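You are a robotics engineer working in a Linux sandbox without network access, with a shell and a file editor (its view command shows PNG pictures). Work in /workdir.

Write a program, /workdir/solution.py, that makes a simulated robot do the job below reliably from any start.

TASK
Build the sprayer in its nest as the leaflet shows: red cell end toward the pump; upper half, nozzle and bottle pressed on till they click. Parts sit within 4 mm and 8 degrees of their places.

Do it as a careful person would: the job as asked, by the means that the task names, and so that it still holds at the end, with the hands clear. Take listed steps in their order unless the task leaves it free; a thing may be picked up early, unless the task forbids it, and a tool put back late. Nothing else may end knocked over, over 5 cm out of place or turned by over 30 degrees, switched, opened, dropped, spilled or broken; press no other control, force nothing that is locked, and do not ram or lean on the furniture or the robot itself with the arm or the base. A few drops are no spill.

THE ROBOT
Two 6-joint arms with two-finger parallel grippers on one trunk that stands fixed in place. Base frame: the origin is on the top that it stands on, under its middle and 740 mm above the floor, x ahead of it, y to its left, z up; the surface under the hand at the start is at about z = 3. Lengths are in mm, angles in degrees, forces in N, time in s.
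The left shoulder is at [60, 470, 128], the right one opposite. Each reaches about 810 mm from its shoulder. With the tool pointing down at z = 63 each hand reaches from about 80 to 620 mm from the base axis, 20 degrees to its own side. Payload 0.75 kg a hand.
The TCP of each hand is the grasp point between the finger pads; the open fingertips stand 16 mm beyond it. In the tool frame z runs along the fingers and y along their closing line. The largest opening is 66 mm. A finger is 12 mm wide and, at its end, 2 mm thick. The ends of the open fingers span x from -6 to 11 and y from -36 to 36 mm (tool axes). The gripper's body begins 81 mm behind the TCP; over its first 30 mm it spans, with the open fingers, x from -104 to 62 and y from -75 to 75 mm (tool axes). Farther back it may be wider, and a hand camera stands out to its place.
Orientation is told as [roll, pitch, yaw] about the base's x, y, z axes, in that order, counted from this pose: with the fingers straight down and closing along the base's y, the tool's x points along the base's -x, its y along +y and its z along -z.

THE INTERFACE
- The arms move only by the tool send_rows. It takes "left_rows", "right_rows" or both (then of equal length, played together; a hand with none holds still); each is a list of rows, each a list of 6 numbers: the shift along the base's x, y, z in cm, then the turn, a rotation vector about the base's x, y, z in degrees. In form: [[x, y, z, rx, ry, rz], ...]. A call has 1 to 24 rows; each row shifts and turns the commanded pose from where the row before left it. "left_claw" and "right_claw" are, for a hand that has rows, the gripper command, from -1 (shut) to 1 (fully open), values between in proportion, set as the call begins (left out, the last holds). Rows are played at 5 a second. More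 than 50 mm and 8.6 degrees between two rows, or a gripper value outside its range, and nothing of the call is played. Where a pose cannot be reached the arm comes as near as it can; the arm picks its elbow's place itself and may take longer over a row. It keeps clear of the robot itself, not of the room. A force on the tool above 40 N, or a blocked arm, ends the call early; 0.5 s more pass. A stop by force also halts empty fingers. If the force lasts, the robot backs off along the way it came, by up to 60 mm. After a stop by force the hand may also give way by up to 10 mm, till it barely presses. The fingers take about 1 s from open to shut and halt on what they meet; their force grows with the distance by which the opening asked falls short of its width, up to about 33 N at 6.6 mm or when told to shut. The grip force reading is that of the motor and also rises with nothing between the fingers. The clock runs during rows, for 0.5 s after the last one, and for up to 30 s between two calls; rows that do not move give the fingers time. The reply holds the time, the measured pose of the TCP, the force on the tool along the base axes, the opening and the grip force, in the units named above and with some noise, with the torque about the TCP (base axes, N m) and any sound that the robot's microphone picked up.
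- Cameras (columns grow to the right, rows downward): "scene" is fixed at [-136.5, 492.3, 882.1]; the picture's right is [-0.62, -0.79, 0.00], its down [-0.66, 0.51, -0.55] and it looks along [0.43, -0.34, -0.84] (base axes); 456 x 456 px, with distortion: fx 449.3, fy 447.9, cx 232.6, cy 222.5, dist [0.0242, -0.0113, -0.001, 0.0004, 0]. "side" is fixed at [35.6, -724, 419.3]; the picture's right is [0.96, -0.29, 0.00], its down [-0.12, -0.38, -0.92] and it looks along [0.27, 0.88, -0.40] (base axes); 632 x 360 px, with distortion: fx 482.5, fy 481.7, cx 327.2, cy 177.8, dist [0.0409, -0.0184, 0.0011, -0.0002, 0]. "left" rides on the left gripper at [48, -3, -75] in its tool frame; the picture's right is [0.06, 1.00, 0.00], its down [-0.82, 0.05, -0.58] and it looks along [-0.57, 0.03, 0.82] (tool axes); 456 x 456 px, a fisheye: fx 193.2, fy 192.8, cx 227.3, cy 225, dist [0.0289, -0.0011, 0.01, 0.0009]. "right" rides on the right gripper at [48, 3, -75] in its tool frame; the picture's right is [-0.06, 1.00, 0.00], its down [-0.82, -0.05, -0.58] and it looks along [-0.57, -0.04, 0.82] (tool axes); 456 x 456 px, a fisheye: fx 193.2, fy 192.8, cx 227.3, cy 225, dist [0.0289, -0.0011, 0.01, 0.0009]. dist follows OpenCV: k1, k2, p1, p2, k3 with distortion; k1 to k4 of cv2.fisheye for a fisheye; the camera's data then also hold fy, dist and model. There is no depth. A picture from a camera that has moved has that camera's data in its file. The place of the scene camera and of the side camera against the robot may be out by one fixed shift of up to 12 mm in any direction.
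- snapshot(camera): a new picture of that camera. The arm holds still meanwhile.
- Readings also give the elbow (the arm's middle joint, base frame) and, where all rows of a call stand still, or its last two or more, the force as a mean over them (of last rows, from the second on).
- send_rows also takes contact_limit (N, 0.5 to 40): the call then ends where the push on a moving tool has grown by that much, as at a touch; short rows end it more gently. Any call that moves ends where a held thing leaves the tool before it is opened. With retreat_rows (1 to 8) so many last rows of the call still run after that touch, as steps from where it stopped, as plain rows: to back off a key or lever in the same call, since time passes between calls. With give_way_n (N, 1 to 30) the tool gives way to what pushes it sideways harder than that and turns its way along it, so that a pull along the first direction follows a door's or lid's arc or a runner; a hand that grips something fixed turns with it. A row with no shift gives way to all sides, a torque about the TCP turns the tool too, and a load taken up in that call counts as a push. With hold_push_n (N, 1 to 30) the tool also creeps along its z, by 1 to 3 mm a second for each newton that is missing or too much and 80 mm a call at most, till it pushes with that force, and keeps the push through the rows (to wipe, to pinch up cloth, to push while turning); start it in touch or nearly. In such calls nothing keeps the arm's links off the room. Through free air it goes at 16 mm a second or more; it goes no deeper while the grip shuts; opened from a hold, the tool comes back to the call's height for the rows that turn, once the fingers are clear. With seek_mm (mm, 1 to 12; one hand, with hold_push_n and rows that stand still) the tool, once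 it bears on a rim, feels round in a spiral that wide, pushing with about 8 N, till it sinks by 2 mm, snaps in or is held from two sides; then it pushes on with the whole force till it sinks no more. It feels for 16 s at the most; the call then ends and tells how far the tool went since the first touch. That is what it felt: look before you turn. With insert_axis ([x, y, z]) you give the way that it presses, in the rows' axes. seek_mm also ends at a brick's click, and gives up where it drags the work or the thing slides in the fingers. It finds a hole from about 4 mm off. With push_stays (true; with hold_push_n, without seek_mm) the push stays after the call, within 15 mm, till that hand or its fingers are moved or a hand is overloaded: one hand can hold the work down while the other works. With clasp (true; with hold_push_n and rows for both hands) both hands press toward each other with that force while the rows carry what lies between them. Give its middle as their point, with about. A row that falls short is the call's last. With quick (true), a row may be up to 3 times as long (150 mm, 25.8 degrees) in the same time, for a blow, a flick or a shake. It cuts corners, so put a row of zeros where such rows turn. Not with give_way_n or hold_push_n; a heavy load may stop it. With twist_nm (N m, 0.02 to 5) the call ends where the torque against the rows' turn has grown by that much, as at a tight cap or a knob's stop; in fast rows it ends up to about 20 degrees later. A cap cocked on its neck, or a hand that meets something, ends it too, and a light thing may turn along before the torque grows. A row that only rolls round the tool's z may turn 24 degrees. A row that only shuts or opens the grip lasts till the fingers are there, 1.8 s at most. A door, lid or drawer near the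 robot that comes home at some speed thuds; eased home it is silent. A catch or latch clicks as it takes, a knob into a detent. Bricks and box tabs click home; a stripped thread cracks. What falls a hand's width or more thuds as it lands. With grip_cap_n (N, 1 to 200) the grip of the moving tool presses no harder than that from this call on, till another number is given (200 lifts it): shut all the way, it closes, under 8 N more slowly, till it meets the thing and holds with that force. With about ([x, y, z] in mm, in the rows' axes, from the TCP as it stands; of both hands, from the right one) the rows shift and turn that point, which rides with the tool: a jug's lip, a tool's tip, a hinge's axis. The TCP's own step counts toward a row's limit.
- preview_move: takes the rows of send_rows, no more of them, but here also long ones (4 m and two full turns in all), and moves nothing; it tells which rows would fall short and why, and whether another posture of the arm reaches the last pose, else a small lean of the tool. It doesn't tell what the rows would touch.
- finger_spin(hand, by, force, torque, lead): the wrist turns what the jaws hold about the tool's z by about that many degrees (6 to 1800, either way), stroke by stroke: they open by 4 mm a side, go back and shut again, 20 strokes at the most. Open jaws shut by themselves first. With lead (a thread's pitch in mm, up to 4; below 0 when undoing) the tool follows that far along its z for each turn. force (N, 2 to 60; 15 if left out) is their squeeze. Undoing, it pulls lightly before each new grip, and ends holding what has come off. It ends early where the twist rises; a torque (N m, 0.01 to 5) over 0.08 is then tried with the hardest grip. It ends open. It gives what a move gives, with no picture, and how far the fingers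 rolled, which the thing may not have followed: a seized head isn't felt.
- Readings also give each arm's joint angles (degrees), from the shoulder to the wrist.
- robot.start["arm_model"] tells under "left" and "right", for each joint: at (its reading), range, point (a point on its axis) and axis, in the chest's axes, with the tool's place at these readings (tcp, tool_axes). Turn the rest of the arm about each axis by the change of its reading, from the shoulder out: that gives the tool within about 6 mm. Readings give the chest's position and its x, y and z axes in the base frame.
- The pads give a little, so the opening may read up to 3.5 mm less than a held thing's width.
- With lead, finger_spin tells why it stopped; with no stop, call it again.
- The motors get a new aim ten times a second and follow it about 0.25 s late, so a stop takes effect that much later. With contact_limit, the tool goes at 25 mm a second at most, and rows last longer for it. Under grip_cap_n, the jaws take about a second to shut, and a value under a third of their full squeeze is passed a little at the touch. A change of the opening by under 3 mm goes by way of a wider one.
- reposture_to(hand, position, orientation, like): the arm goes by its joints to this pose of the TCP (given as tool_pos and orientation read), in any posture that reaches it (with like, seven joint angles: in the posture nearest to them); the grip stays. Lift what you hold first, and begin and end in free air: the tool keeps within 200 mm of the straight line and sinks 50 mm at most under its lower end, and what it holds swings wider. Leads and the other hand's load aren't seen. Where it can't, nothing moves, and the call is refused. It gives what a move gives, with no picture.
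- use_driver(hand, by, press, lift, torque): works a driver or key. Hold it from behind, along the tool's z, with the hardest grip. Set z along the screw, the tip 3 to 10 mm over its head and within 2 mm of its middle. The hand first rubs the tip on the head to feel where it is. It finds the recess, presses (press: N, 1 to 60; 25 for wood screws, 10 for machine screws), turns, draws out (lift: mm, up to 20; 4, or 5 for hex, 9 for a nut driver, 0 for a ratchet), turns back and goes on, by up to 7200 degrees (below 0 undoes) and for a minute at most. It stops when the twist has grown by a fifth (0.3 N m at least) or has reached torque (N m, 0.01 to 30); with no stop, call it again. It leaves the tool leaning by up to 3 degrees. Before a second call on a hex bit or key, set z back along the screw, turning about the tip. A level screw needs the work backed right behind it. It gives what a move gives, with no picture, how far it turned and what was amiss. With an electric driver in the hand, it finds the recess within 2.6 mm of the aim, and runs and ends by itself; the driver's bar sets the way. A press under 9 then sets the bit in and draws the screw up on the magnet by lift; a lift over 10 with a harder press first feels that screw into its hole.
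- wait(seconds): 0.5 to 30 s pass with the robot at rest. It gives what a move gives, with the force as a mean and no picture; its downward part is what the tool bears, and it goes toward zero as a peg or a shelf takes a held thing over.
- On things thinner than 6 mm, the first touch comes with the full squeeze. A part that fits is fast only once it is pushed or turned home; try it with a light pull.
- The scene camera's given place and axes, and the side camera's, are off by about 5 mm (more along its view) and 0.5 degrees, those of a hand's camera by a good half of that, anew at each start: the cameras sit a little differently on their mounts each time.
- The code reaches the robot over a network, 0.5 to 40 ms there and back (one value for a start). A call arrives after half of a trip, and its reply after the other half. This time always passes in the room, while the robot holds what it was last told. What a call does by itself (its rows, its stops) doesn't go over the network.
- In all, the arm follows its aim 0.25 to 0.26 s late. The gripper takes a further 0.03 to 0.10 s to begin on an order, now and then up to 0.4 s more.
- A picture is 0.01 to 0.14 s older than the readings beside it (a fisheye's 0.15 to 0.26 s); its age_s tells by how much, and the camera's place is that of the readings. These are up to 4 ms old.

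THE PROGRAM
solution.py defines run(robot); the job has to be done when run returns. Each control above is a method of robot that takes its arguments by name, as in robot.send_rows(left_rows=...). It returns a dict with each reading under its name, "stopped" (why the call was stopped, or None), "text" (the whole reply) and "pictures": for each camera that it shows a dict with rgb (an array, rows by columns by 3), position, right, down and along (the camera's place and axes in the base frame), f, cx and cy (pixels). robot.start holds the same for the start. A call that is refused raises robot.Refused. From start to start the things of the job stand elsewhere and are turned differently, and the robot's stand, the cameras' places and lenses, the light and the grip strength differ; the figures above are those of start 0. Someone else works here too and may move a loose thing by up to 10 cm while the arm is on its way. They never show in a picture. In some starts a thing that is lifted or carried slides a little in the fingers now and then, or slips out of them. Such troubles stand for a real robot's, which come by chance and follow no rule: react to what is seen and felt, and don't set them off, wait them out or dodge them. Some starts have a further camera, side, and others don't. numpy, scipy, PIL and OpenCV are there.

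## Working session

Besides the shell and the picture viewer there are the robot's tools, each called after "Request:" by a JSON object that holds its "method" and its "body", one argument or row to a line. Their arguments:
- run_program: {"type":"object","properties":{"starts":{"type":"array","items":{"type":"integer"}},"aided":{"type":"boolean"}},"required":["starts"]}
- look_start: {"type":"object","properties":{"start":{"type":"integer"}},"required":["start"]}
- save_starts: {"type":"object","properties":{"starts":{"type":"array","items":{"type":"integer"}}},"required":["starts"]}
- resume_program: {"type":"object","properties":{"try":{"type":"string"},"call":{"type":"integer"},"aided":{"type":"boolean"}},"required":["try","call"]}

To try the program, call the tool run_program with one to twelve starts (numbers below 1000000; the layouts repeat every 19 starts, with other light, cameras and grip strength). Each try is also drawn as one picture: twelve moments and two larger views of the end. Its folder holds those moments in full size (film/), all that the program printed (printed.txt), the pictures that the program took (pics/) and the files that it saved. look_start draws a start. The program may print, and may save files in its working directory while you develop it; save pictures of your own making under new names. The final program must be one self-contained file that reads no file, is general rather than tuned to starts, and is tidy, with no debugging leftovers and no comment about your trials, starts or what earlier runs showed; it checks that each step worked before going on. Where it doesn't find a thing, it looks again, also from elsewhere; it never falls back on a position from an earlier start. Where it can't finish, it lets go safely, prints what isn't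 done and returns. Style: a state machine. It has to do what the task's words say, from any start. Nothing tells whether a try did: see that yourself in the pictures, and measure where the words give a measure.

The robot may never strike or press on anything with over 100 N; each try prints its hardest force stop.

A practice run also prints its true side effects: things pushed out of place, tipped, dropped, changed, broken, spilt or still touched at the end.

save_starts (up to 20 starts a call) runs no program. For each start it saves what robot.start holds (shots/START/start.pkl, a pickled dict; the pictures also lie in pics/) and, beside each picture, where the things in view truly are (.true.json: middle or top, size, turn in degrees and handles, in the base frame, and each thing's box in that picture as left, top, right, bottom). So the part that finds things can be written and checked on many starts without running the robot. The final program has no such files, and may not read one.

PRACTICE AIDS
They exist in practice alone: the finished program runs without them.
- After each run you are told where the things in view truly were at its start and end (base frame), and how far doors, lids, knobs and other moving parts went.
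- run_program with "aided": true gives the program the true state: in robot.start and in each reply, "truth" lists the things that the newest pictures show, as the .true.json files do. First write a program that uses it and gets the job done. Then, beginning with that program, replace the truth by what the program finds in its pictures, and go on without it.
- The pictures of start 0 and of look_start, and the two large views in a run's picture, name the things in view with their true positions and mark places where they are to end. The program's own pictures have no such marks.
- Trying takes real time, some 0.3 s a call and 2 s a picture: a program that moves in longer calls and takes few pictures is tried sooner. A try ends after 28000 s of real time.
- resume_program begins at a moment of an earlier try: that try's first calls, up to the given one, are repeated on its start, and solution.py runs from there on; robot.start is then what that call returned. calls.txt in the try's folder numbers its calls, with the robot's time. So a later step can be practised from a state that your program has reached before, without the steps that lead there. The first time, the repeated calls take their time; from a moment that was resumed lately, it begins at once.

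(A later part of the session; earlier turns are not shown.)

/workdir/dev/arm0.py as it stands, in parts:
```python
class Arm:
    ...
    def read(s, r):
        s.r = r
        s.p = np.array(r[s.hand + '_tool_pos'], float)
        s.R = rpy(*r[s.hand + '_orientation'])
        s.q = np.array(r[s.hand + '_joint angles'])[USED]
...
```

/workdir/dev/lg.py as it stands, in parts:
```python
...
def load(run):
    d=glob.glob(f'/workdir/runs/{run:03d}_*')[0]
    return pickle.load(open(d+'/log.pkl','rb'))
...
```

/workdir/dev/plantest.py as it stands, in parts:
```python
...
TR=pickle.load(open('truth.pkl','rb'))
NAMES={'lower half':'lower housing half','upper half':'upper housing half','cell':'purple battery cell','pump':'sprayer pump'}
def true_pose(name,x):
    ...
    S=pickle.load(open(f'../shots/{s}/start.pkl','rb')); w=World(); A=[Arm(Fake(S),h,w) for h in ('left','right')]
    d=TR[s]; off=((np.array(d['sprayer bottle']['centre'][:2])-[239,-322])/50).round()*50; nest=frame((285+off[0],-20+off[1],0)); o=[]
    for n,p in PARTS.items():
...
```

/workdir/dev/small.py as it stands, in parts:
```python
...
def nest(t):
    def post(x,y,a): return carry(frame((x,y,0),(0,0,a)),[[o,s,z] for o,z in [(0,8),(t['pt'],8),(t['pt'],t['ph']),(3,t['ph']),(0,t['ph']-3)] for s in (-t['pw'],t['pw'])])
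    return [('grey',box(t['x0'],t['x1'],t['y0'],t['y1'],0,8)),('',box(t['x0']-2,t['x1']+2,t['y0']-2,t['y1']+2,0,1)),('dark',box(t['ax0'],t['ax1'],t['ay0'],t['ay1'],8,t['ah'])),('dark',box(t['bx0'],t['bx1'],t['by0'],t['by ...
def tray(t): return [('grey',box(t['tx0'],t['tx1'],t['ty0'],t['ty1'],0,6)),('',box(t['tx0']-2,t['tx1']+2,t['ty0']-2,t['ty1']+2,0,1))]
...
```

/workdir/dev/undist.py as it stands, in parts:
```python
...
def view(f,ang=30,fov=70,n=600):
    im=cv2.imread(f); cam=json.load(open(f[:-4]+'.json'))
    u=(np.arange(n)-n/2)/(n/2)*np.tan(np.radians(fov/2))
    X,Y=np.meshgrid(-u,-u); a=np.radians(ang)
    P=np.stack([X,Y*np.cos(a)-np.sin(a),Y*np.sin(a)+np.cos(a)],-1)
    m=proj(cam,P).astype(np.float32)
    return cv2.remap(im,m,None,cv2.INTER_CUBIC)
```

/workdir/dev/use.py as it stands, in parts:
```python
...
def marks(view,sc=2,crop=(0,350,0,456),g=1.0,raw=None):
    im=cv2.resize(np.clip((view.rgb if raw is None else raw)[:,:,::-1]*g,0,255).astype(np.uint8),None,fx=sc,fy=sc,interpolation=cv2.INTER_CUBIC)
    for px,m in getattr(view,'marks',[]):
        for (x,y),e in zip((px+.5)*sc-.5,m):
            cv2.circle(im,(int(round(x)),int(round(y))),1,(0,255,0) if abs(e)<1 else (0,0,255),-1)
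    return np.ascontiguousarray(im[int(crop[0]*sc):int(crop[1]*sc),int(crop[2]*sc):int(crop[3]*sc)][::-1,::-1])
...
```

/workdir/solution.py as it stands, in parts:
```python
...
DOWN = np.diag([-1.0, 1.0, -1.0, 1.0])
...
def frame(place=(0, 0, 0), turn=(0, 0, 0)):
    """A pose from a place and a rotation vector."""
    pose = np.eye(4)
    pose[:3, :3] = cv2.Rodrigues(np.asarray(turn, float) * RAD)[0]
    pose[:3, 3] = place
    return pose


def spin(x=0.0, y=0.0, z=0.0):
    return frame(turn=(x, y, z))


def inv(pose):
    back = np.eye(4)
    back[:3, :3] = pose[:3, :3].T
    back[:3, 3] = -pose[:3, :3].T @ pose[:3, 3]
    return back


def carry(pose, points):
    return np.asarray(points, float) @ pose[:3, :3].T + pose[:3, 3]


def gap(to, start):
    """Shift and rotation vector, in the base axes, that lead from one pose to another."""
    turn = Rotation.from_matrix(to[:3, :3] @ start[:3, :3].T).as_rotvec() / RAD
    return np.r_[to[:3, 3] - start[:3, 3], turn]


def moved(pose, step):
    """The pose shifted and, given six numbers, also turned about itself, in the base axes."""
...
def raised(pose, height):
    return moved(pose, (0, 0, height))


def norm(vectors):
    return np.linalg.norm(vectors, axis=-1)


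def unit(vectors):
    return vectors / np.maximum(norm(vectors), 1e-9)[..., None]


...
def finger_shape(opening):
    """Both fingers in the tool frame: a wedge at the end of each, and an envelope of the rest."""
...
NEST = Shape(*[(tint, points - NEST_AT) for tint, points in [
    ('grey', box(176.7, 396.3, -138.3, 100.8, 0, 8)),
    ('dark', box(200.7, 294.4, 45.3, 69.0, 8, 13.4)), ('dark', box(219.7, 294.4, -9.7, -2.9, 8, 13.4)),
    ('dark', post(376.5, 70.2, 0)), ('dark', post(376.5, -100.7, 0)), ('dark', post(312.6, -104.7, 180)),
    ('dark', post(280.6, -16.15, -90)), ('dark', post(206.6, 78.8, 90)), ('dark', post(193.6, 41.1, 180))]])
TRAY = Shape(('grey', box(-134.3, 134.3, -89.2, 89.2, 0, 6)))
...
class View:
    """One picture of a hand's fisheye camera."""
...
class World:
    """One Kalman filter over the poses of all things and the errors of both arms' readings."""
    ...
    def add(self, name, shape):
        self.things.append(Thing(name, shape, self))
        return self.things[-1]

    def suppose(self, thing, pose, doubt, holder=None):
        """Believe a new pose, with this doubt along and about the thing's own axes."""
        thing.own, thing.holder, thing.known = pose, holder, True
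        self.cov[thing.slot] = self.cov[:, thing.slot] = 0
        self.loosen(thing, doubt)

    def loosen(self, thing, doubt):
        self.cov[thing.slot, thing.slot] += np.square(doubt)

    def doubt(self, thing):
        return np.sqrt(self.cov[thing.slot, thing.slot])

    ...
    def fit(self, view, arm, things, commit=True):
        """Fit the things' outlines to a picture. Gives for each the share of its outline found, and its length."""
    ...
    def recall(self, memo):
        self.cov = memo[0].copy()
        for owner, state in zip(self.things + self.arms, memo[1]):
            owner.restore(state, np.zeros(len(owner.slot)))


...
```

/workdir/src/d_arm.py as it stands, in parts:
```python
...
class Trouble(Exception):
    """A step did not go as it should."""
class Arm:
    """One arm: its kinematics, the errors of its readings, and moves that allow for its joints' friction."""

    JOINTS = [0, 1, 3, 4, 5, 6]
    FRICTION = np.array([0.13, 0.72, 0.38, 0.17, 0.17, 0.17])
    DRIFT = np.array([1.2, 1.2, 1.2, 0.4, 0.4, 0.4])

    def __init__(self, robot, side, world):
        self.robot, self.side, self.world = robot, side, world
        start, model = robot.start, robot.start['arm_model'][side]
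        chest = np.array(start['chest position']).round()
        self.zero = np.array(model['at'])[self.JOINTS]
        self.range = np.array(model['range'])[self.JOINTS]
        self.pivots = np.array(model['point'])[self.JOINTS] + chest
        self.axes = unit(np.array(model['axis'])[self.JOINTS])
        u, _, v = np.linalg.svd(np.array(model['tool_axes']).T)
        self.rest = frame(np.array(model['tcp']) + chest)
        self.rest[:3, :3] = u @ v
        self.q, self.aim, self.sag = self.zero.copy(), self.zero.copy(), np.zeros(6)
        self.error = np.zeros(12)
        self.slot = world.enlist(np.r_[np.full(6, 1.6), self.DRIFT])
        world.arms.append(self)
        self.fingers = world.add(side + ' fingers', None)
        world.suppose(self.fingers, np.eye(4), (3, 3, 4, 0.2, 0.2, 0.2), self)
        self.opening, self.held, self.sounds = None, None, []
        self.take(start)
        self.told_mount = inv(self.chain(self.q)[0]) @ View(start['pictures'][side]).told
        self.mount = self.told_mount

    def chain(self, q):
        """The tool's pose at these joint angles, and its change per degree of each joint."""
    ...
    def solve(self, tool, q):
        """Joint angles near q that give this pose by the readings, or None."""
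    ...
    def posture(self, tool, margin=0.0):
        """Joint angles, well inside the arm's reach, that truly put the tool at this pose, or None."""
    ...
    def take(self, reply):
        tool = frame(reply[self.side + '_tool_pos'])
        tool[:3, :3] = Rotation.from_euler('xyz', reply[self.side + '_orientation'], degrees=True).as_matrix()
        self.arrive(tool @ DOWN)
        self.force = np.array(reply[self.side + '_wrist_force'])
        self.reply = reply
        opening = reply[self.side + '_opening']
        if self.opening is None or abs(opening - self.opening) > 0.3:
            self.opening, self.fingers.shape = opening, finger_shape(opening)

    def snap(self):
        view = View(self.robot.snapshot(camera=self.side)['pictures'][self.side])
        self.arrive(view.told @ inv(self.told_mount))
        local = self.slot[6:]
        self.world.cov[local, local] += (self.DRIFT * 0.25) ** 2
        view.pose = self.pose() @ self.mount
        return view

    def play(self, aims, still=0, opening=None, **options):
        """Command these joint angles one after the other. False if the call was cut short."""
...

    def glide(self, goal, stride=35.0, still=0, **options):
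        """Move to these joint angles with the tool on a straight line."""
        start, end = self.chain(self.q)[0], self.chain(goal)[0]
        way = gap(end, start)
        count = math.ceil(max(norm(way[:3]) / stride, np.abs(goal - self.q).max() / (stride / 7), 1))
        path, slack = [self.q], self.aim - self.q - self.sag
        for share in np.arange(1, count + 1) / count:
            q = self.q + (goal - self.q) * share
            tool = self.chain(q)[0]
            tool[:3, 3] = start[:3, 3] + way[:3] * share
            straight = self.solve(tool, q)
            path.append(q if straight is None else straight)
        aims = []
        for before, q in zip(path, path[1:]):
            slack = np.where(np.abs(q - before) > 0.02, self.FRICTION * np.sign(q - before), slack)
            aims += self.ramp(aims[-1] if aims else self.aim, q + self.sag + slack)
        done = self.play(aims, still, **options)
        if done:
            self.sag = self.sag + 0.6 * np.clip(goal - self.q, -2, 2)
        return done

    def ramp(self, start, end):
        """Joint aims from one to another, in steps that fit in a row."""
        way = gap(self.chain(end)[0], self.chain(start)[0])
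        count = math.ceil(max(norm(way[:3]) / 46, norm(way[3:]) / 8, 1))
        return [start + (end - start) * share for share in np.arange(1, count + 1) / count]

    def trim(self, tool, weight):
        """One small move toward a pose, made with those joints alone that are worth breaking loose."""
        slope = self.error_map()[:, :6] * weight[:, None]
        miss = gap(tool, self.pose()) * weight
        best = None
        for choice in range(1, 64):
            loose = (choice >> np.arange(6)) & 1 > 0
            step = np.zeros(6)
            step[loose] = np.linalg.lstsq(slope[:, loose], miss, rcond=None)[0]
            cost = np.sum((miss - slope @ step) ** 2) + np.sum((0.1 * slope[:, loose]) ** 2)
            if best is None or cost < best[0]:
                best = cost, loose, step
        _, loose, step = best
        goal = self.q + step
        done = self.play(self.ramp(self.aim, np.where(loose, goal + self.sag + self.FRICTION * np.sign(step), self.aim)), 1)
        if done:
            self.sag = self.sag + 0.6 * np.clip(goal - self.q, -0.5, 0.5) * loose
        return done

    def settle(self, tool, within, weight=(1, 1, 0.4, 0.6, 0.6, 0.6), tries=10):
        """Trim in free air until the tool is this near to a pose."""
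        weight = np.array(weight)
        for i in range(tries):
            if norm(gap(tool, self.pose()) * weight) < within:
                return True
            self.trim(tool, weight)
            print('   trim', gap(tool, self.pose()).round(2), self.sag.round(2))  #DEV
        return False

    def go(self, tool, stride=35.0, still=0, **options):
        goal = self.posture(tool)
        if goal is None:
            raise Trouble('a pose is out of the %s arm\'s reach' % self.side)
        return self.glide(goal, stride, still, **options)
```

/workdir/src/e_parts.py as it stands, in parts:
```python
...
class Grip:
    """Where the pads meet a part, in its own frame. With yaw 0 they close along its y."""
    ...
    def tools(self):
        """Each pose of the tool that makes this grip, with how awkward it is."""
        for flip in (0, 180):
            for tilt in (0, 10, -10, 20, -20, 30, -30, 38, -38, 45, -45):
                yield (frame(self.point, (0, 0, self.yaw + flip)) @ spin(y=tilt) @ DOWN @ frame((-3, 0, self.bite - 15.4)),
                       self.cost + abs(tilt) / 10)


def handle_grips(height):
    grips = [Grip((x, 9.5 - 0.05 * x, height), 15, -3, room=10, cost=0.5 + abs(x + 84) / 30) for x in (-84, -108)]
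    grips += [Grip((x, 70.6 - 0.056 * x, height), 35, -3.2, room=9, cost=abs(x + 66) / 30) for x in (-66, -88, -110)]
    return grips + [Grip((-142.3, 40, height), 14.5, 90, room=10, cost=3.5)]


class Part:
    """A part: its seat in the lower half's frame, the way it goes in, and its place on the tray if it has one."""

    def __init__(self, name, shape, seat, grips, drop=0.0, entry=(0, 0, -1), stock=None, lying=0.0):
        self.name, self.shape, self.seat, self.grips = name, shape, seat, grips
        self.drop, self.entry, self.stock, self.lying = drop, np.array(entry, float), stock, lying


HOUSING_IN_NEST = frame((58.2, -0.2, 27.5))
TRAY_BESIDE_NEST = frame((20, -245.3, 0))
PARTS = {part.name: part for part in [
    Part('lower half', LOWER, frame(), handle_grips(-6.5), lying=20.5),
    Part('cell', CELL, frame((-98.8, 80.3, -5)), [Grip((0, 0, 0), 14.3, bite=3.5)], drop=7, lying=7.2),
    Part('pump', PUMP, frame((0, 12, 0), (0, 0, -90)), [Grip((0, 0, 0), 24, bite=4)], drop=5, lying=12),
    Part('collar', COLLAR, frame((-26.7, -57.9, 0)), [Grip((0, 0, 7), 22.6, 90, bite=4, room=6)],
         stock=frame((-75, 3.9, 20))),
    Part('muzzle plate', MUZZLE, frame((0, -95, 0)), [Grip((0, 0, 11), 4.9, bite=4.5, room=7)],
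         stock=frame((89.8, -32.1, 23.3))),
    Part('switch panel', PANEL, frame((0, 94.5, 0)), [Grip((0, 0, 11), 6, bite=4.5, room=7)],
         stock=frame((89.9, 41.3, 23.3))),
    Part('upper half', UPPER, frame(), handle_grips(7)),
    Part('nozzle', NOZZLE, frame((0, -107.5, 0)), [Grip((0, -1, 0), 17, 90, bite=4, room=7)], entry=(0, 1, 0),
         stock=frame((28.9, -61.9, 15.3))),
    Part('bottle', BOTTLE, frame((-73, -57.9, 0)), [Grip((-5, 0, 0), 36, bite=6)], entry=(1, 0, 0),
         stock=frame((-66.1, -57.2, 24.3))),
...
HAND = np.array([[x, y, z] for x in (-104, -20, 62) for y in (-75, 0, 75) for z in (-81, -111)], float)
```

```bash
cd /workdir/src; python3 - <<'E'
s=open('e_parts.py').read()
s=s.replace("[Grip((0, 0, 11), 6, bite=4.5, room=7)],","[Grip((0, 0, 11), 6, bite=4.5, room=7), Grip((0, 0, 6.5), 55.5, 90, bite=3.5, room=5, cost=1.5)],")
s=s.replace("""def __init__(self, name, shape, seat, grips, drop=0.0, entry=(0, 0, -1), stock=None, lying=0.0):
        self.name, self.shape, self.seat, self.grips = name, shape, seat, grips
        self.drop,""","""def __init__(self, name, shape, seat, grips, free, drop=0.0, entry=(0, 0, -1), stock=None, lying=0.0):
        self.name, self.shape, self.seat, self.grips, self.free = name, shape, seat, grips, free
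        self.drop,""")
for a,b in (("handle_grips(-6.5),",20),("14.3, bite=3.5)],",12),("24, bite=4)],",13),("bite=4, room=6)],",8),("4.9, bite=4.5, room=7)],",9),("cost=1.5)],",9),("handle_grips(7)",8),("bite=4, room=7)],",13),("36, bite=6)],",23)):
    assert s.count(a)==1,a
    s=s.replace(a,a+(f" {b}," if a[-1]==',' else f", {b}"))
open('e_parts.py','w').write(s)
s=open('d_arm.py').read()
a=s.index("    def glide"); b=s.index("    def ramp")
s=s[:a]+'''    def line(self, start, goal, stride=35.0):
        """Joint angles on the way from one posture to another, with the tool on a straight line."""
        first = self.chain(start)[0]
        way = self.chain(goal)[0][:3, 3] - first[:3, 3]
        count = math.ceil(max(norm(way) / stride, np.abs(goal - start).max() / (stride / 5), 1))
        path = []
        for share in np.arange(1, count + 1) / count:
            q = start + (goal - start) * share
            tool = self.chain(q)[0]
            tool[:3, 3] = first[:3, 3] + way * share
            straight = self.solve(tool, q)
            path.append(q if straight is None else straight)
        return path

    def follow(self, path, still=0, learn=0.6, **options):
        """Lead the joints along a path, each one ahead by its friction; learn their sag from what is left."""
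        aims, slack = [self.aim], self.aim - self.q - self.sag
        for before, q in zip([self.q] + path, path):
            slack = np.where(np.abs(q - before) > 0.02, self.FRICTION * np.sign(q - before), slack)
            aims += self.ramp(aims[-1], q + self.sag + slack)
        done = self.play(aims[1:], still, **options)
        if done:
            self.sag = self.sag + learn * np.clip(path[-1] - self.q, -2, 2)
        return done

    def lean(self, *steps, still=0, **options):
        """Shift the command by these steps and leave the rest to the arm's softness: for work in contact."""
        aims = [self.aim]
        for step in steps:
            q = self.solve(moved(self.chain(aims[-1])[0], np.asarray(step, float)), aims[-1])
            aims += self.ramp(aims[-1], aims[-1] if q is None else q)
        return self.play(aims[1:], still, **options)

'''+s[b:]
s=s.replace("return self.glide(goal, stride, still, **options)","return self.follow(self.line(self.q, goal, stride), still, **options)")
s=s.replace("self.sag + 0.6 * np.clip(goal - self.q, -0.5, 0.5) * loose","self.sag + 0.35 * np.clip(goal - self.q, -0.8, 0.8) * loose")
s=s.replace("np.array([0.13, 0.72, 0.38, 0.17, 0.17, 0.17])","np.array([0.15, 0.8, 0.33, 0.17, 0.17, 0.15])")
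s=s.replace("""        self.reply = reply
""","""        self.reply = reply
        self.sounds += [line for line in reply.get('text', '').lower().split('\\n') if 'sound' in line or 'click' in line]
""")
s=s.replace("            print('   trim', gap(tool, self.pose()).round(2), self.sag.round(2))  #DEV\n","")
s=s.replace("""        for i in range(tries):
            if norm(gap(tool, self.pose()) * weight) < within:
                return True
            self.trim(tool, weight)
        return False""","""        for i in range(tries):
            if norm(gap(tool, self.pose()) * weight) < within * (1 + i / tries):
                break
            self.trim(tool, weight)
        print('   settle', i, gap(tool, self.pose()).round(1))  #DEV""").replace("weight=(1, 1, 0.4, 0.6, 0.6, 0.6)","weight=(1, 1, 0.3, 0.4, 0.4, 0.4)")
open('d_arm.py','w').write(s)
E
cat > f_cell.py <<'E'


# ---------------------------------------------------------------- the workplace: looking, travelling, gripping

class Bench:
    """Both arms and what is known of the things on the table."""

    CRUISE = 95

    def __init__(self, robot):
        self.robot, self.world = robot, World()
        self.arms = [Arm(robot, side, self.world) for side in ('left', 'right')]
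        self.nest, self.tray = self.world.add('nest', NEST), self.world.add('tray', TRAY)
        self.things = {name: self.world.add(name, part.shape) for name, part in PARTS.items()}
        self.lower = self.things['lower half']
        self.seated = []

    def calibrate(self, arm, view):
        """Find where the camera sits against the fingers."""
        if self.world.fit(view, arm, [arm.fingers])[arm.fingers][0] < 0.7:
            self.world.suppose(arm.fingers, np.eye(4), (3, 3, 4, 0.2, 0.2, 0.2), arm)
            return False
        arm.mount = inv(arm.fingers.own) @ arm.mount
        self.world.suppose(arm.fingers, np.eye(4), np.zeros(6), arm)
        return True

    def study(self, arm, view, *things):
        """Fit these things and the fixed ones to a picture; give those that it bears out."""
        anchors = [self.nest, self.tray] + [self.lower] * (self.lower in self.seated)
        things = [thing for thing in dict.fromkeys(anchors + list(things)) if thing.known]
        memo = self.world.memo()
        scores = self.world.fit(view, arm, things)
        print('   look', len(self.robot.log) - 1, arm.side[0], ' '.join('%s %.2f/%d' % (t.name, *scores[t]) for t in things if scores[t][1]))  #DEV
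        self.robot.note(view)  #DEV
        seen = [thing for thing in things if scores[thing][0] > 0.45]
        if any(scores[thing][1] and thing not in seen for thing in things):
            self.world.recall(memo)
            self.world.fit(view, arm, seen)
        return seen

    def look(self, arm, *things):
        return self.study(arm, arm.snap(), *things)

    def intrusion(self, points):
        """How deep points lie in the room behind the nest where the leaflet stands, or in the robot's own stand."""
        x, y, z = carry(inv(self.nest.own), points).T
        depth = np.min([x - 160 - 0.5 * z, 160 - y, y + 410, 405 - x, 290 - z], 0) if self.nest.known else 0 * z
        depth = np.maximum(depth, 62 - norm(points[:, :2]))
        for arm in self.arms:
            depth = np.maximum(depth, np.minimum(95 - norm(points[:, :2] - arm.pivots[0, :2]), 190 - z))
        return max(depth.max(), 0)

    def cramped(self, tool, load=None):
        """How far the hand, and what it carries, would reach into room that is better left alone."""
        hand = carry(tool, HAND)
        points = hand if load is None else np.vstack([hand, carry(tool @ load.own, load.shape.points[::7])])
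        return max(self.intrusion(points), 3 * (48 - hand[:, 2].min()))

    def above(self, arm, tool, height):
        """The posture over a pose at a height, drawn in toward the shoulder as far as the reach demands."""
        tool = raised(tool, max(height - tool[2, 3], 0))
        inward = np.r_[unit(arm.pivots[0, :2] - tool[:2, 3]), 0]
        for draw in range(0, 120, 8):
            q = arm.posture(moved(tool, inward * draw))
            if q is not None:
                return q
        return None

    def travel(self, arm, tool, **options):
        """Go to a pose by way of a safe height, round the leaflet and the robot's stand."""
        goal = arm.posture(tool)
        if goal is None:
            raise Trouble('a pose is out of the %s arm\'s reach' % arm.side)
        way, stops = gap(tool, arm.pose()), [arm.q, goal]
        if norm(way[:2]) > 25 or np.abs(goal - arm.q).max() > 15:
            self.make_way(arm)
            ends = [self.above(arm, end, self.CRUISE) for end in (arm.pose(), tool)]
            first, last = [stop if end is None else end for stop, end in zip(stops, ends)]
            stops = [arm.q, first, *self.detour(arm, first, last), last, goal]
        path = [q for a, b in zip(stops, stops[1:]) if b is goal or np.abs(a - b).max() > 0.3 for q in arm.line(a, b)]
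        if not arm.follow(path, still=2, **options):
            raise Trouble('the %s arm was stopped on its way' % arm.side)

    def detour(self, arm, first, last):
        """A posture to pass through, if the straight way is cramped."""
        def worst(*stops):
            return max(self.cramped(arm.chain(q)[0], arm.held) for a, b in zip(stops, stops[1:]) for q in arm.line(a, b, 70))
        best = worst(first, last), []
        if best[0] <= worst(first, first) + 3 or best[0] <= worst(last, last) + 3:
            return []
        for share in (0.5, 0.15, 0.85):
            for step in ((0, 0, 90), (-70, 0, 70), (0, 70, 70), (-70, 70, 50), (70, 0, 70), (0, -70, 70), (-130, 0, 50)):
                q = first + (last - first) * share
                tool = arm.chain(q)[0]
                tool[:3, 3] = (arm.chain(first)[0] + arm.chain(last)[0])[:3, 3] / 2 + step
                q = arm.solve(tool, q)
                if q is not None and arm.posture(tool) is not None:
                    best = min(best, (worst(first, q, last) + 1, [q]), key=lambda option: option[0])
        return best[1]

    def home(self, arm):
        return frame((270, 0.8 * arm.pivots[0, 1], 170)) @ DOWN

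    def make_way(self, arm):
        """Send the other arm to its own side."""
        other = self.arms[arm is self.arms[0]]
        if abs(other.pose()[1, 3]) < 0.6 * abs(other.pivots[0, 1]) or other.pose()[2, 3] < 130:
            first, last = self.above(other, other.pose(), 130), other.posture(self.home(other))
            first = other.q if first is None else first
            stops = [other.q, first, *self.detour(other, first, last), last]
            other.follow([q for a, b in zip(stops, stops[1:]) for q in other.line(a, b)])

    def plan(self, thing, target):
        """The least awkward arm, grip and tool pose (in the thing's frame) that take a thing to a target."""
        options = [(cost + (self.cramped(thing.pose @ hold) + self.cramped(target @ hold)) / 5, grip, hold)
                   for grip in PARTS[thing.name].grips for hold, cost in grip.tools()]
        best = None
        for cost, grip, hold in sorted(options, key=lambda option: option[0]):
            if cost > (best[0] if best else 15):
                break
            for arm in self.arms:
                postures = [arm.posture(pose @ hold, 3) for pose in (thing.pose, target)]
                if all(q is not None for q in postures):
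                    total = cost + sum(max(50 - q[2], 0) / 20 + abs(q[5]) / 1000 for q in postures)
                    if best is None or total < best[0]:
                        best = total, arm, grip, hold
        return best and best[1:]

    def pick(self, thing, arm, grip, hold):
        """Grip a thing, lift it, and see how it lies in the fingers."""
        def over(back):
            return thing.pose @ hold @ frame((0, 0, -back))
        top = thing.shape.points[:, 2].max() - grip.point[2] + grip.bite
        self.travel(arm, over(top + 30), opening=grip.width + 2 * grip.room)
        self.world.loosen(thing, (2, 2, 0.3, 0.3, 0.3, 2))
        if thing not in self.look(arm, thing):
            thing.known = False
            raise Trouble('the %s is not where it was' % thing.name)
        arm.go(over(top + 4), 15, still=2)
        if thing not in self.look(arm, thing):
            thing.known = False
            raise Trouble('the %s is not where it was' % thing.name)
        arm.settle(over(top + 4), 1.2)
        arm.go(over(0), 6, still=1, learn=0.3)
        arm.settle(over(0), 0.9, (0.7, 0.7, 1, 0.3, 0.3, 0.3), 5)
        arm.play([], 8, opening=0)
        own = inv(arm.pose()) @ thing.pose
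        print('   gripped', thing.name, arm.opening, gap(own, inv(hold)).round(1), arm.reply[arm.side + '_finger_force'])  #DEV
        if not grip.width - 5 < arm.opening < grip.width + 2.5:
            arm.play([], 6, opening=grip.width + 2 * grip.room)
            arm.go(over(top + 20), 15)
            raise Trouble('the fingers did not close on the %s' % thing.name)
        own[1, 3] -= carry(own, grip.point)[1]
        self.world.suppose(thing, own, (1.5, 1.5, 1.5, 2, 2, 2), arm)
        arm.held, arm.grip = thing, grip
        arm.go(raised(arm.pose(), 10), 4, learn=0)
        arm.follow(arm.line(arm.q, self.above(arm, arm.pose(), 70), 15), still=2)
        seen = self.look(arm, thing)
        print('   in hand', gap(thing.own, inv(hold)).round(1), self.world.doubt(thing), arm.opening)  #DEV
        if thing not in seen:
            raise Trouble('the %s is not in the hand' % thing.name)

    def let_go(self, arm, room=4.0):
        """Open the fingers a little and draw the hand back."""
        thing, pose = arm.held, arm.held.pose
        arm.held = None
        arm.play([], 6, opening=arm.grip.width + 2 * room)
        self.world.suppose(thing, pose, (1.5, 1.5, 2, 2, 2, 2))
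        arm.go(arm.pose() @ frame((0, 0, -12)), 5, learn=0)
        arm.go(arm.pose() @ frame((0, 0, -25)), 15, still=4, opening=66)
E
cat > ../dev/devlog.py <<'E'

import pickle, os, time, glob, sys
np.set_printoptions(precision=2, suppress=True, linewidth=200)
class Log:
    def __init__(s, robot):
        s._r = robot; s.start = robot.start; s.Refused = robot.Refused; s.log = [('start', {}, s._strip(robot.start))]; s.marks = {}; s.base = 0
    def _strip(s, r):
        r = dict(r); r['pictures'] = {c: dict(p) for c, p in r.get('pictures', {}).items()}; return r
    def __getattr__(s, name):
        def f(**kw):
            r = getattr(s._r, name)(**kw); s.log.append((name, kw, s._strip(r))); return r
        return f
    def note(s, view): s.marks[len(s.log) - 1] = (view.marks, view.pose.copy())
    def truth(s, name=None):
        T = {}
        for l in s.log:
            for t in (l[2] or {}).get('truth', []): T[t['name']] = t
        return T if name is None else T.get(TRUE[name])
    def save(s):
        pickle.dump(s.log, open('log.pkl', 'wb')); pickle.dump(s.marks, open('marks.pkl', 'wb'))
TRUE = {'lower half': 'lower housing half', 'upper half': 'upper housing half', 'cell': 'purple battery cell', 'pump': 'sprayer pump', 'collar': 'flanged bottle collar', 'muzzle plate': 'muzzle plate', 'switch panel': 'black-keyed switch panel', 'nozzle': 'spray nozzle', 'bottle': 'sprayer bottle'}
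ARMKEYS = ('q', 'aim', 'sag', 'error', 'mount', 'told_mount', 'opening', 'zero', 'range', 'pivots', 'axes', 'rest')
def checkpoint(b, tag):
    n = len(b.robot.log) - 1
    d = dict(n=n, cov=b.world.cov, things=[(t.own, t.holder and t.holder.side, t.known) for t in b.world.things], seated=[t.name for t in b.seated], start=b.robot.start,
             arms=[({k: getattr(a, k) for k in ARMKEYS}, a.held and (a.held.name, PARTS[a.held.name].grips.index(a.grip))) for a in b.arms], clock=[l[2]['clock'] for l in b.robot.log if l[2] and 'clock' in l[2]][-1])
    pickle.dump(d, open(f'cp_{n:04d}.pkl', 'wb')); print('CHECKPOINT', tag, 'call', n, 'clock', d['clock'])
def resume(robot, path, cls):
    d = pickle.load(open(glob.glob(path)[0], 'rb')); now = robot.start; robot.start = d['start']; b = cls(robot); robot.log = [('start', {}, d['start'])] + [('skip', {}, None)] * (d['n'] - 1) + [('now', {}, now)]
    S = {a.side: a for a in b.arms}; b.world.cov = d['cov']
    for t, (own, h, k) in zip(b.world.things, d['things']): t.own, t.holder, t.known = own, S.get(h), k
    for a, (v, held) in zip(b.arms, d['arms']):
        a.__dict__.update(v); a.fingers.shape = finger_shape(a.opening)
        if held: a.held = b.things[held[0]]; a.grip = PARTS[held[0]].grips[held[1]]
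    b.seated = [b.things[n] for n in d['seated']]
    return b
def true_pose(name, x):
    c = np.array(x['centre'], float); yaw = x['yaw']
    if 'half' in name: return frame((c[0], c[1], 20.6 if 'lower' in name else 0), (0, 0, yaw + 90)) @ frame((58.5, 0, 0)) @ spin(y=-2.45 if 'lower' in name else 0)
    if name == 'cell': return frame(c, (0, 0, yaw + 90))
    if name == 'pump': return frame(c, (0, 0, yaw)) @ frame((-17, 0, 0))
def aided_boot(robot, cls):
    b = cls(robot); T = robot.truth(); w = b.world
    off = ((np.array(T['sprayer bottle']['centre'][:2]) - [239, -322]) / 50).round() * 50
    w.suppose(b.nest, frame((285.2 + off[0], -19.6 + off[1], 0)), (1, 1, .01, .01, .01, .1)); w.suppose(b.tray, b.nest.own @ TRAY_BESIDE_NEST, (1, 1, .01, .01, .01, .1))
    for a in b.arms:
        v = View(robot.start['pictures'][a.side]); print(b.calibrate(a, v)); w.fit(v, a, [b.nest, b.tray], commit=False); b.study(a, v)
    for n, p in PARTS.items():
        w.suppose(b.things[n], b.tray.own @ p.stock if p.stock is not None else true_pose(n, T[TRUE[n]]), (1, 1, .3, .5, .5, 1))
    return b
def report(b, name):
    t = b.things[name]; x = b.robot.truth(name)
    print('   REL', name, gap(inv(b.lower.pose if t is not b.lower else b.nest.pose @ HOUSING_IN_NEST) @ t.pose, PARTS[name].seat).round(1), 'truth', x and (x['centre'], x['yaw'], x['tilt'], x['foot_top_z']))
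E
cd ..; cat > exp4.py <<'E'
def run(robot):
    robot = Log(robot)
    try:
        b = aided_boot(robot, Bench); w = b.world
        for name in ['lower half']:
            t = b.things[name]; part = PARTS[name]
            goal = lambda up=0: moved(b.nest.pose @ HOUSING_IN_NEST, -part.entry * up)
            arm, grip, hold = b.plan(t, goal()); print(name, arm.side, grip.point, hold[:3, :3].round(1).tolist())
            b.pick(t, arm, grip, hold); checkpoint(b, 'picked')
            tool = lambda up: goal(up) @ inv(t.own)
            b.travel(arm, tool(50)); w.loosen(t, (.5,) * 6); b.look(arm, t)
            arm.go(tool(part.free), 15, still=2); b.look(arm, t); arm.settle(tool(part.free), 0.7); report(b, name)
            for up in (15, 10, 5, 0):
                arm.go(tool(up), 5, still=1, learn=0.3); print(up, gap(tool(up), arm.pose()), arm.force)
            b.look(arm, t); report(b, name)
            for i in range(8):
                arm.lean((0, 0, -2), still=2); print('press', gap(tool(0), arm.pose()), arm.force, arm.reply['left_wrist_torque'], arm.aim - arm.q - arm.sag)
            b.look(arm, t); report(b, name)
            arm.go(arm.pose(), learn=0, still=1)
            b.let_go(arm); b.look(arm, t); report(b, name); b.seated.append(t); checkpoint(b, name)
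    finally:
        robot.save()
E
cat src/[a-h]_*.py dev/devlog.py exp4.py > solution.py
```

```text
(no output)
```

Request:
{"method": "run_program", "body": {
  "starts": [1],
  "aided": true
}}

```text
start 1: the program ran to its end; ended at 47 s after 41 calls; force stops 0; side effects: none; picture: runs/013_start1/film.png
truly, at the start (base frame, mm): lower housing half middle [142.0, 186.0, 8.0], turned -64.0 degrees; sprayer pump middle [96.0, -175.0, 12.0], turned 114.0 degrees; purple battery cell middle [303.0, -473.0, 7.0], turned -128.0 degrees; flanged bottle collar middle [230.0, -261.0, 20.0], turned -90.0 degrees; black-keyed switch panel middle [395.0, -224.0, 23.0], turned 0.0 degrees; muzzle plate middle [395.0, -301.0, 23.0], turned 0.0 degrees; upper housing half middle [470.0, 399.0, 10.0], turned 76.0 degrees; spray nozzle middle [334.0, -327.0, 15.0], turned 0.0 degrees; sprayer bottle middle [239.0, -322.0, 24.0], turned -90.0 degrees; sprayer leaflet middle [560.0, -90.0, 133.0], turned -92.0 degrees
truly, at the end (base frame, mm): lower housing half middle [285.0, -21.0, 18.0], turned -90.0 degrees; sprayer pump middle [96.0, -175.0, 12.0], turned 114.0 degrees; purple battery cell middle [303.0, -473.0, 7.0], turned -128.0 degrees; flanged bottle collar middle [230.0, -261.0, 20.0], turned -90.0 degrees; black-keyed switch panel middle [395.0, -224.0, 23.0], turned 0.0 degrees; muzzle plate middle [395.0, -301.0, 23.0], turned 0.0 degrees; upper housing half middle [470.0, 399.0, 10.0], turned 76.0 degrees; spray nozzle middle [334.0, -327.0, 15.0], turned 0.0 degrees; sprayer bottle middle [239.0, -322.0, 24.0], turned -90.0 degrees; sprayer leaflet middle [560.0, -90.0, 133.0], turned -92.0 degrees
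True
   look 0 l nest 1.00/132 tray 0.86/43
True
   look 0 r nest 1.00/117 tray 1.00/77
lower half left (-66, 74.29599999999999, -6.5) [[-1.0, 0.1, 0.0], [0.1, 1.0, 0.0], [0.0, 0.0, -1.0]]
   look 3 l lower half 0.84/157
   look 5 l lower half 0.81/179
   settle 3 [ 0.2 -1.3  0.3  0.   0.7  0.1]
   settle 1 [ 0.1  0.1 -0.2  0.6  0.1 -0.1]
   gripped lower half 34.8 [ 0.1 -0.4  0.7 -0.6  0.1  0.2] 23.0
   look 14 l nest 0.60/10 lower half 0.77/151
   in hand [ 0.1 -0.4  0.7 -0.6  0.   0.2] [0.31 0.23 0.44 0.34 0.2  0.12] 34.8
CHECKPOINT picked call 14 clock 19.5
   look 16 l nest 1.00/53 lower half 0.62/153
   look 18 l nest 0.92/48 lower half 0.62/151
   settle 4 [-0.6  0.3  1.5  0.6  0.   0.2]
   REL lower half [ 0.4 -0.5 19.3 -0.6 -0.  -0.2] truth ([284.0, -21.0, 36.0], -90.0, 0, [25.0, 47.0])
15 [-0.64 -0.38  0.07  0.01  0.25  0.1 ] [-1.8  3.6  0.2]
10 [-0.07  0.44  0.23  0.19  0.04  0.  ] [ 0.6 -0.9  1.8]
5 [-0.   -0.04  0.52  0.07 -0.06  0.  ] [ 0.5 -0.4  2.7]
0 [-0.02 -0.13 -0.92  0.27  0.04 -0.  ] [ 0.3 -1.5  4.4]
   look 27 l nest 0.83/35 lower half 0.63/150
   REL lower half [-0.2  0.2  1.1 -0.3 -0.   0.1] truth ([284.0, -21.0, 18.0], -90.0, 0, [8.0, 28.0])
press [ 0.21  0.1  -0.66  0.31  0.12 -0.01] [-0.7 -0.3  9.7] [0.25, 0.2, -0.01] [ 0.15  1.15  0.26 -0.15 -0.21  0.14]
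press [ 0.21  0.2  -0.66  0.31  0.12 -0.01] [ 1.2  0.4 13.8] [0.37, 0.23, -0.01] [ 0.15  1.3   0.41 -0.15 -0.52  0.14]
press [-0.09  0.51 -0.58  0.41  0.22 -0.02] [-1.1  0.9 16.2] [0.34, 0.27, -0.06] [ 0.15  1.48  0.5  -0.11 -0.65  0.12]
press [-0.19  0.71 -0.59  0.51  0.21 -0.02] [-2.5  4.6 18.8] [0.31, 0.32, -0.04] [ 0.17  1.67  0.59 -0.17 -0.85  0.16]
press [-0.29  0.71 -0.59  0.51  0.21 -0.02] [-2.4  5.  21.5] [0.28, 0.32, -0.02] [ 0.18  1.84  0.72 -0.16 -1.14  0.17]
press [-0.49  0.71 -0.41  0.61  0.31  0.08] [-2.6  6.4 23.3] [0.32, 0.32, 0.01] [ 0.18  2.07  0.7  -0.12 -1.22  0.25]
press [-0.9   0.62  0.87  0.71  0.41  0.18] [-2.7  7.  23.3] [0.3, 0.3, -0.08] [ 0.21  2.21  0.61 -0.08 -1.13  0.37]
press [-1.    0.72  1.55  0.81  0.51  0.18] [-3.9  8.9 24.1] [0.31, 0.32, -0.06] [ 0.2   2.39  0.57 -0.04 -1.13  0.34]
   look 36 l nest 0.82/38 lower half 0.24/143
   REL lower half [ 0.6 -0.9 -0.  -0.8 -0.5 -0.2] truth ([285.0, -21.0, 18.0], -90.0, 0, [8.0, 28.0])
   look 41 l nest 0.99/74 lower half 0.67/175
   REL lower half [ 0.6 -0.7  1.2 -0.1  0.1  0. ] truth ([285.0, -21.0, 18.0], -90.0, 0, [8.0, 28.0])
CHECKPOINT lower half call 41 clock 47.4
```

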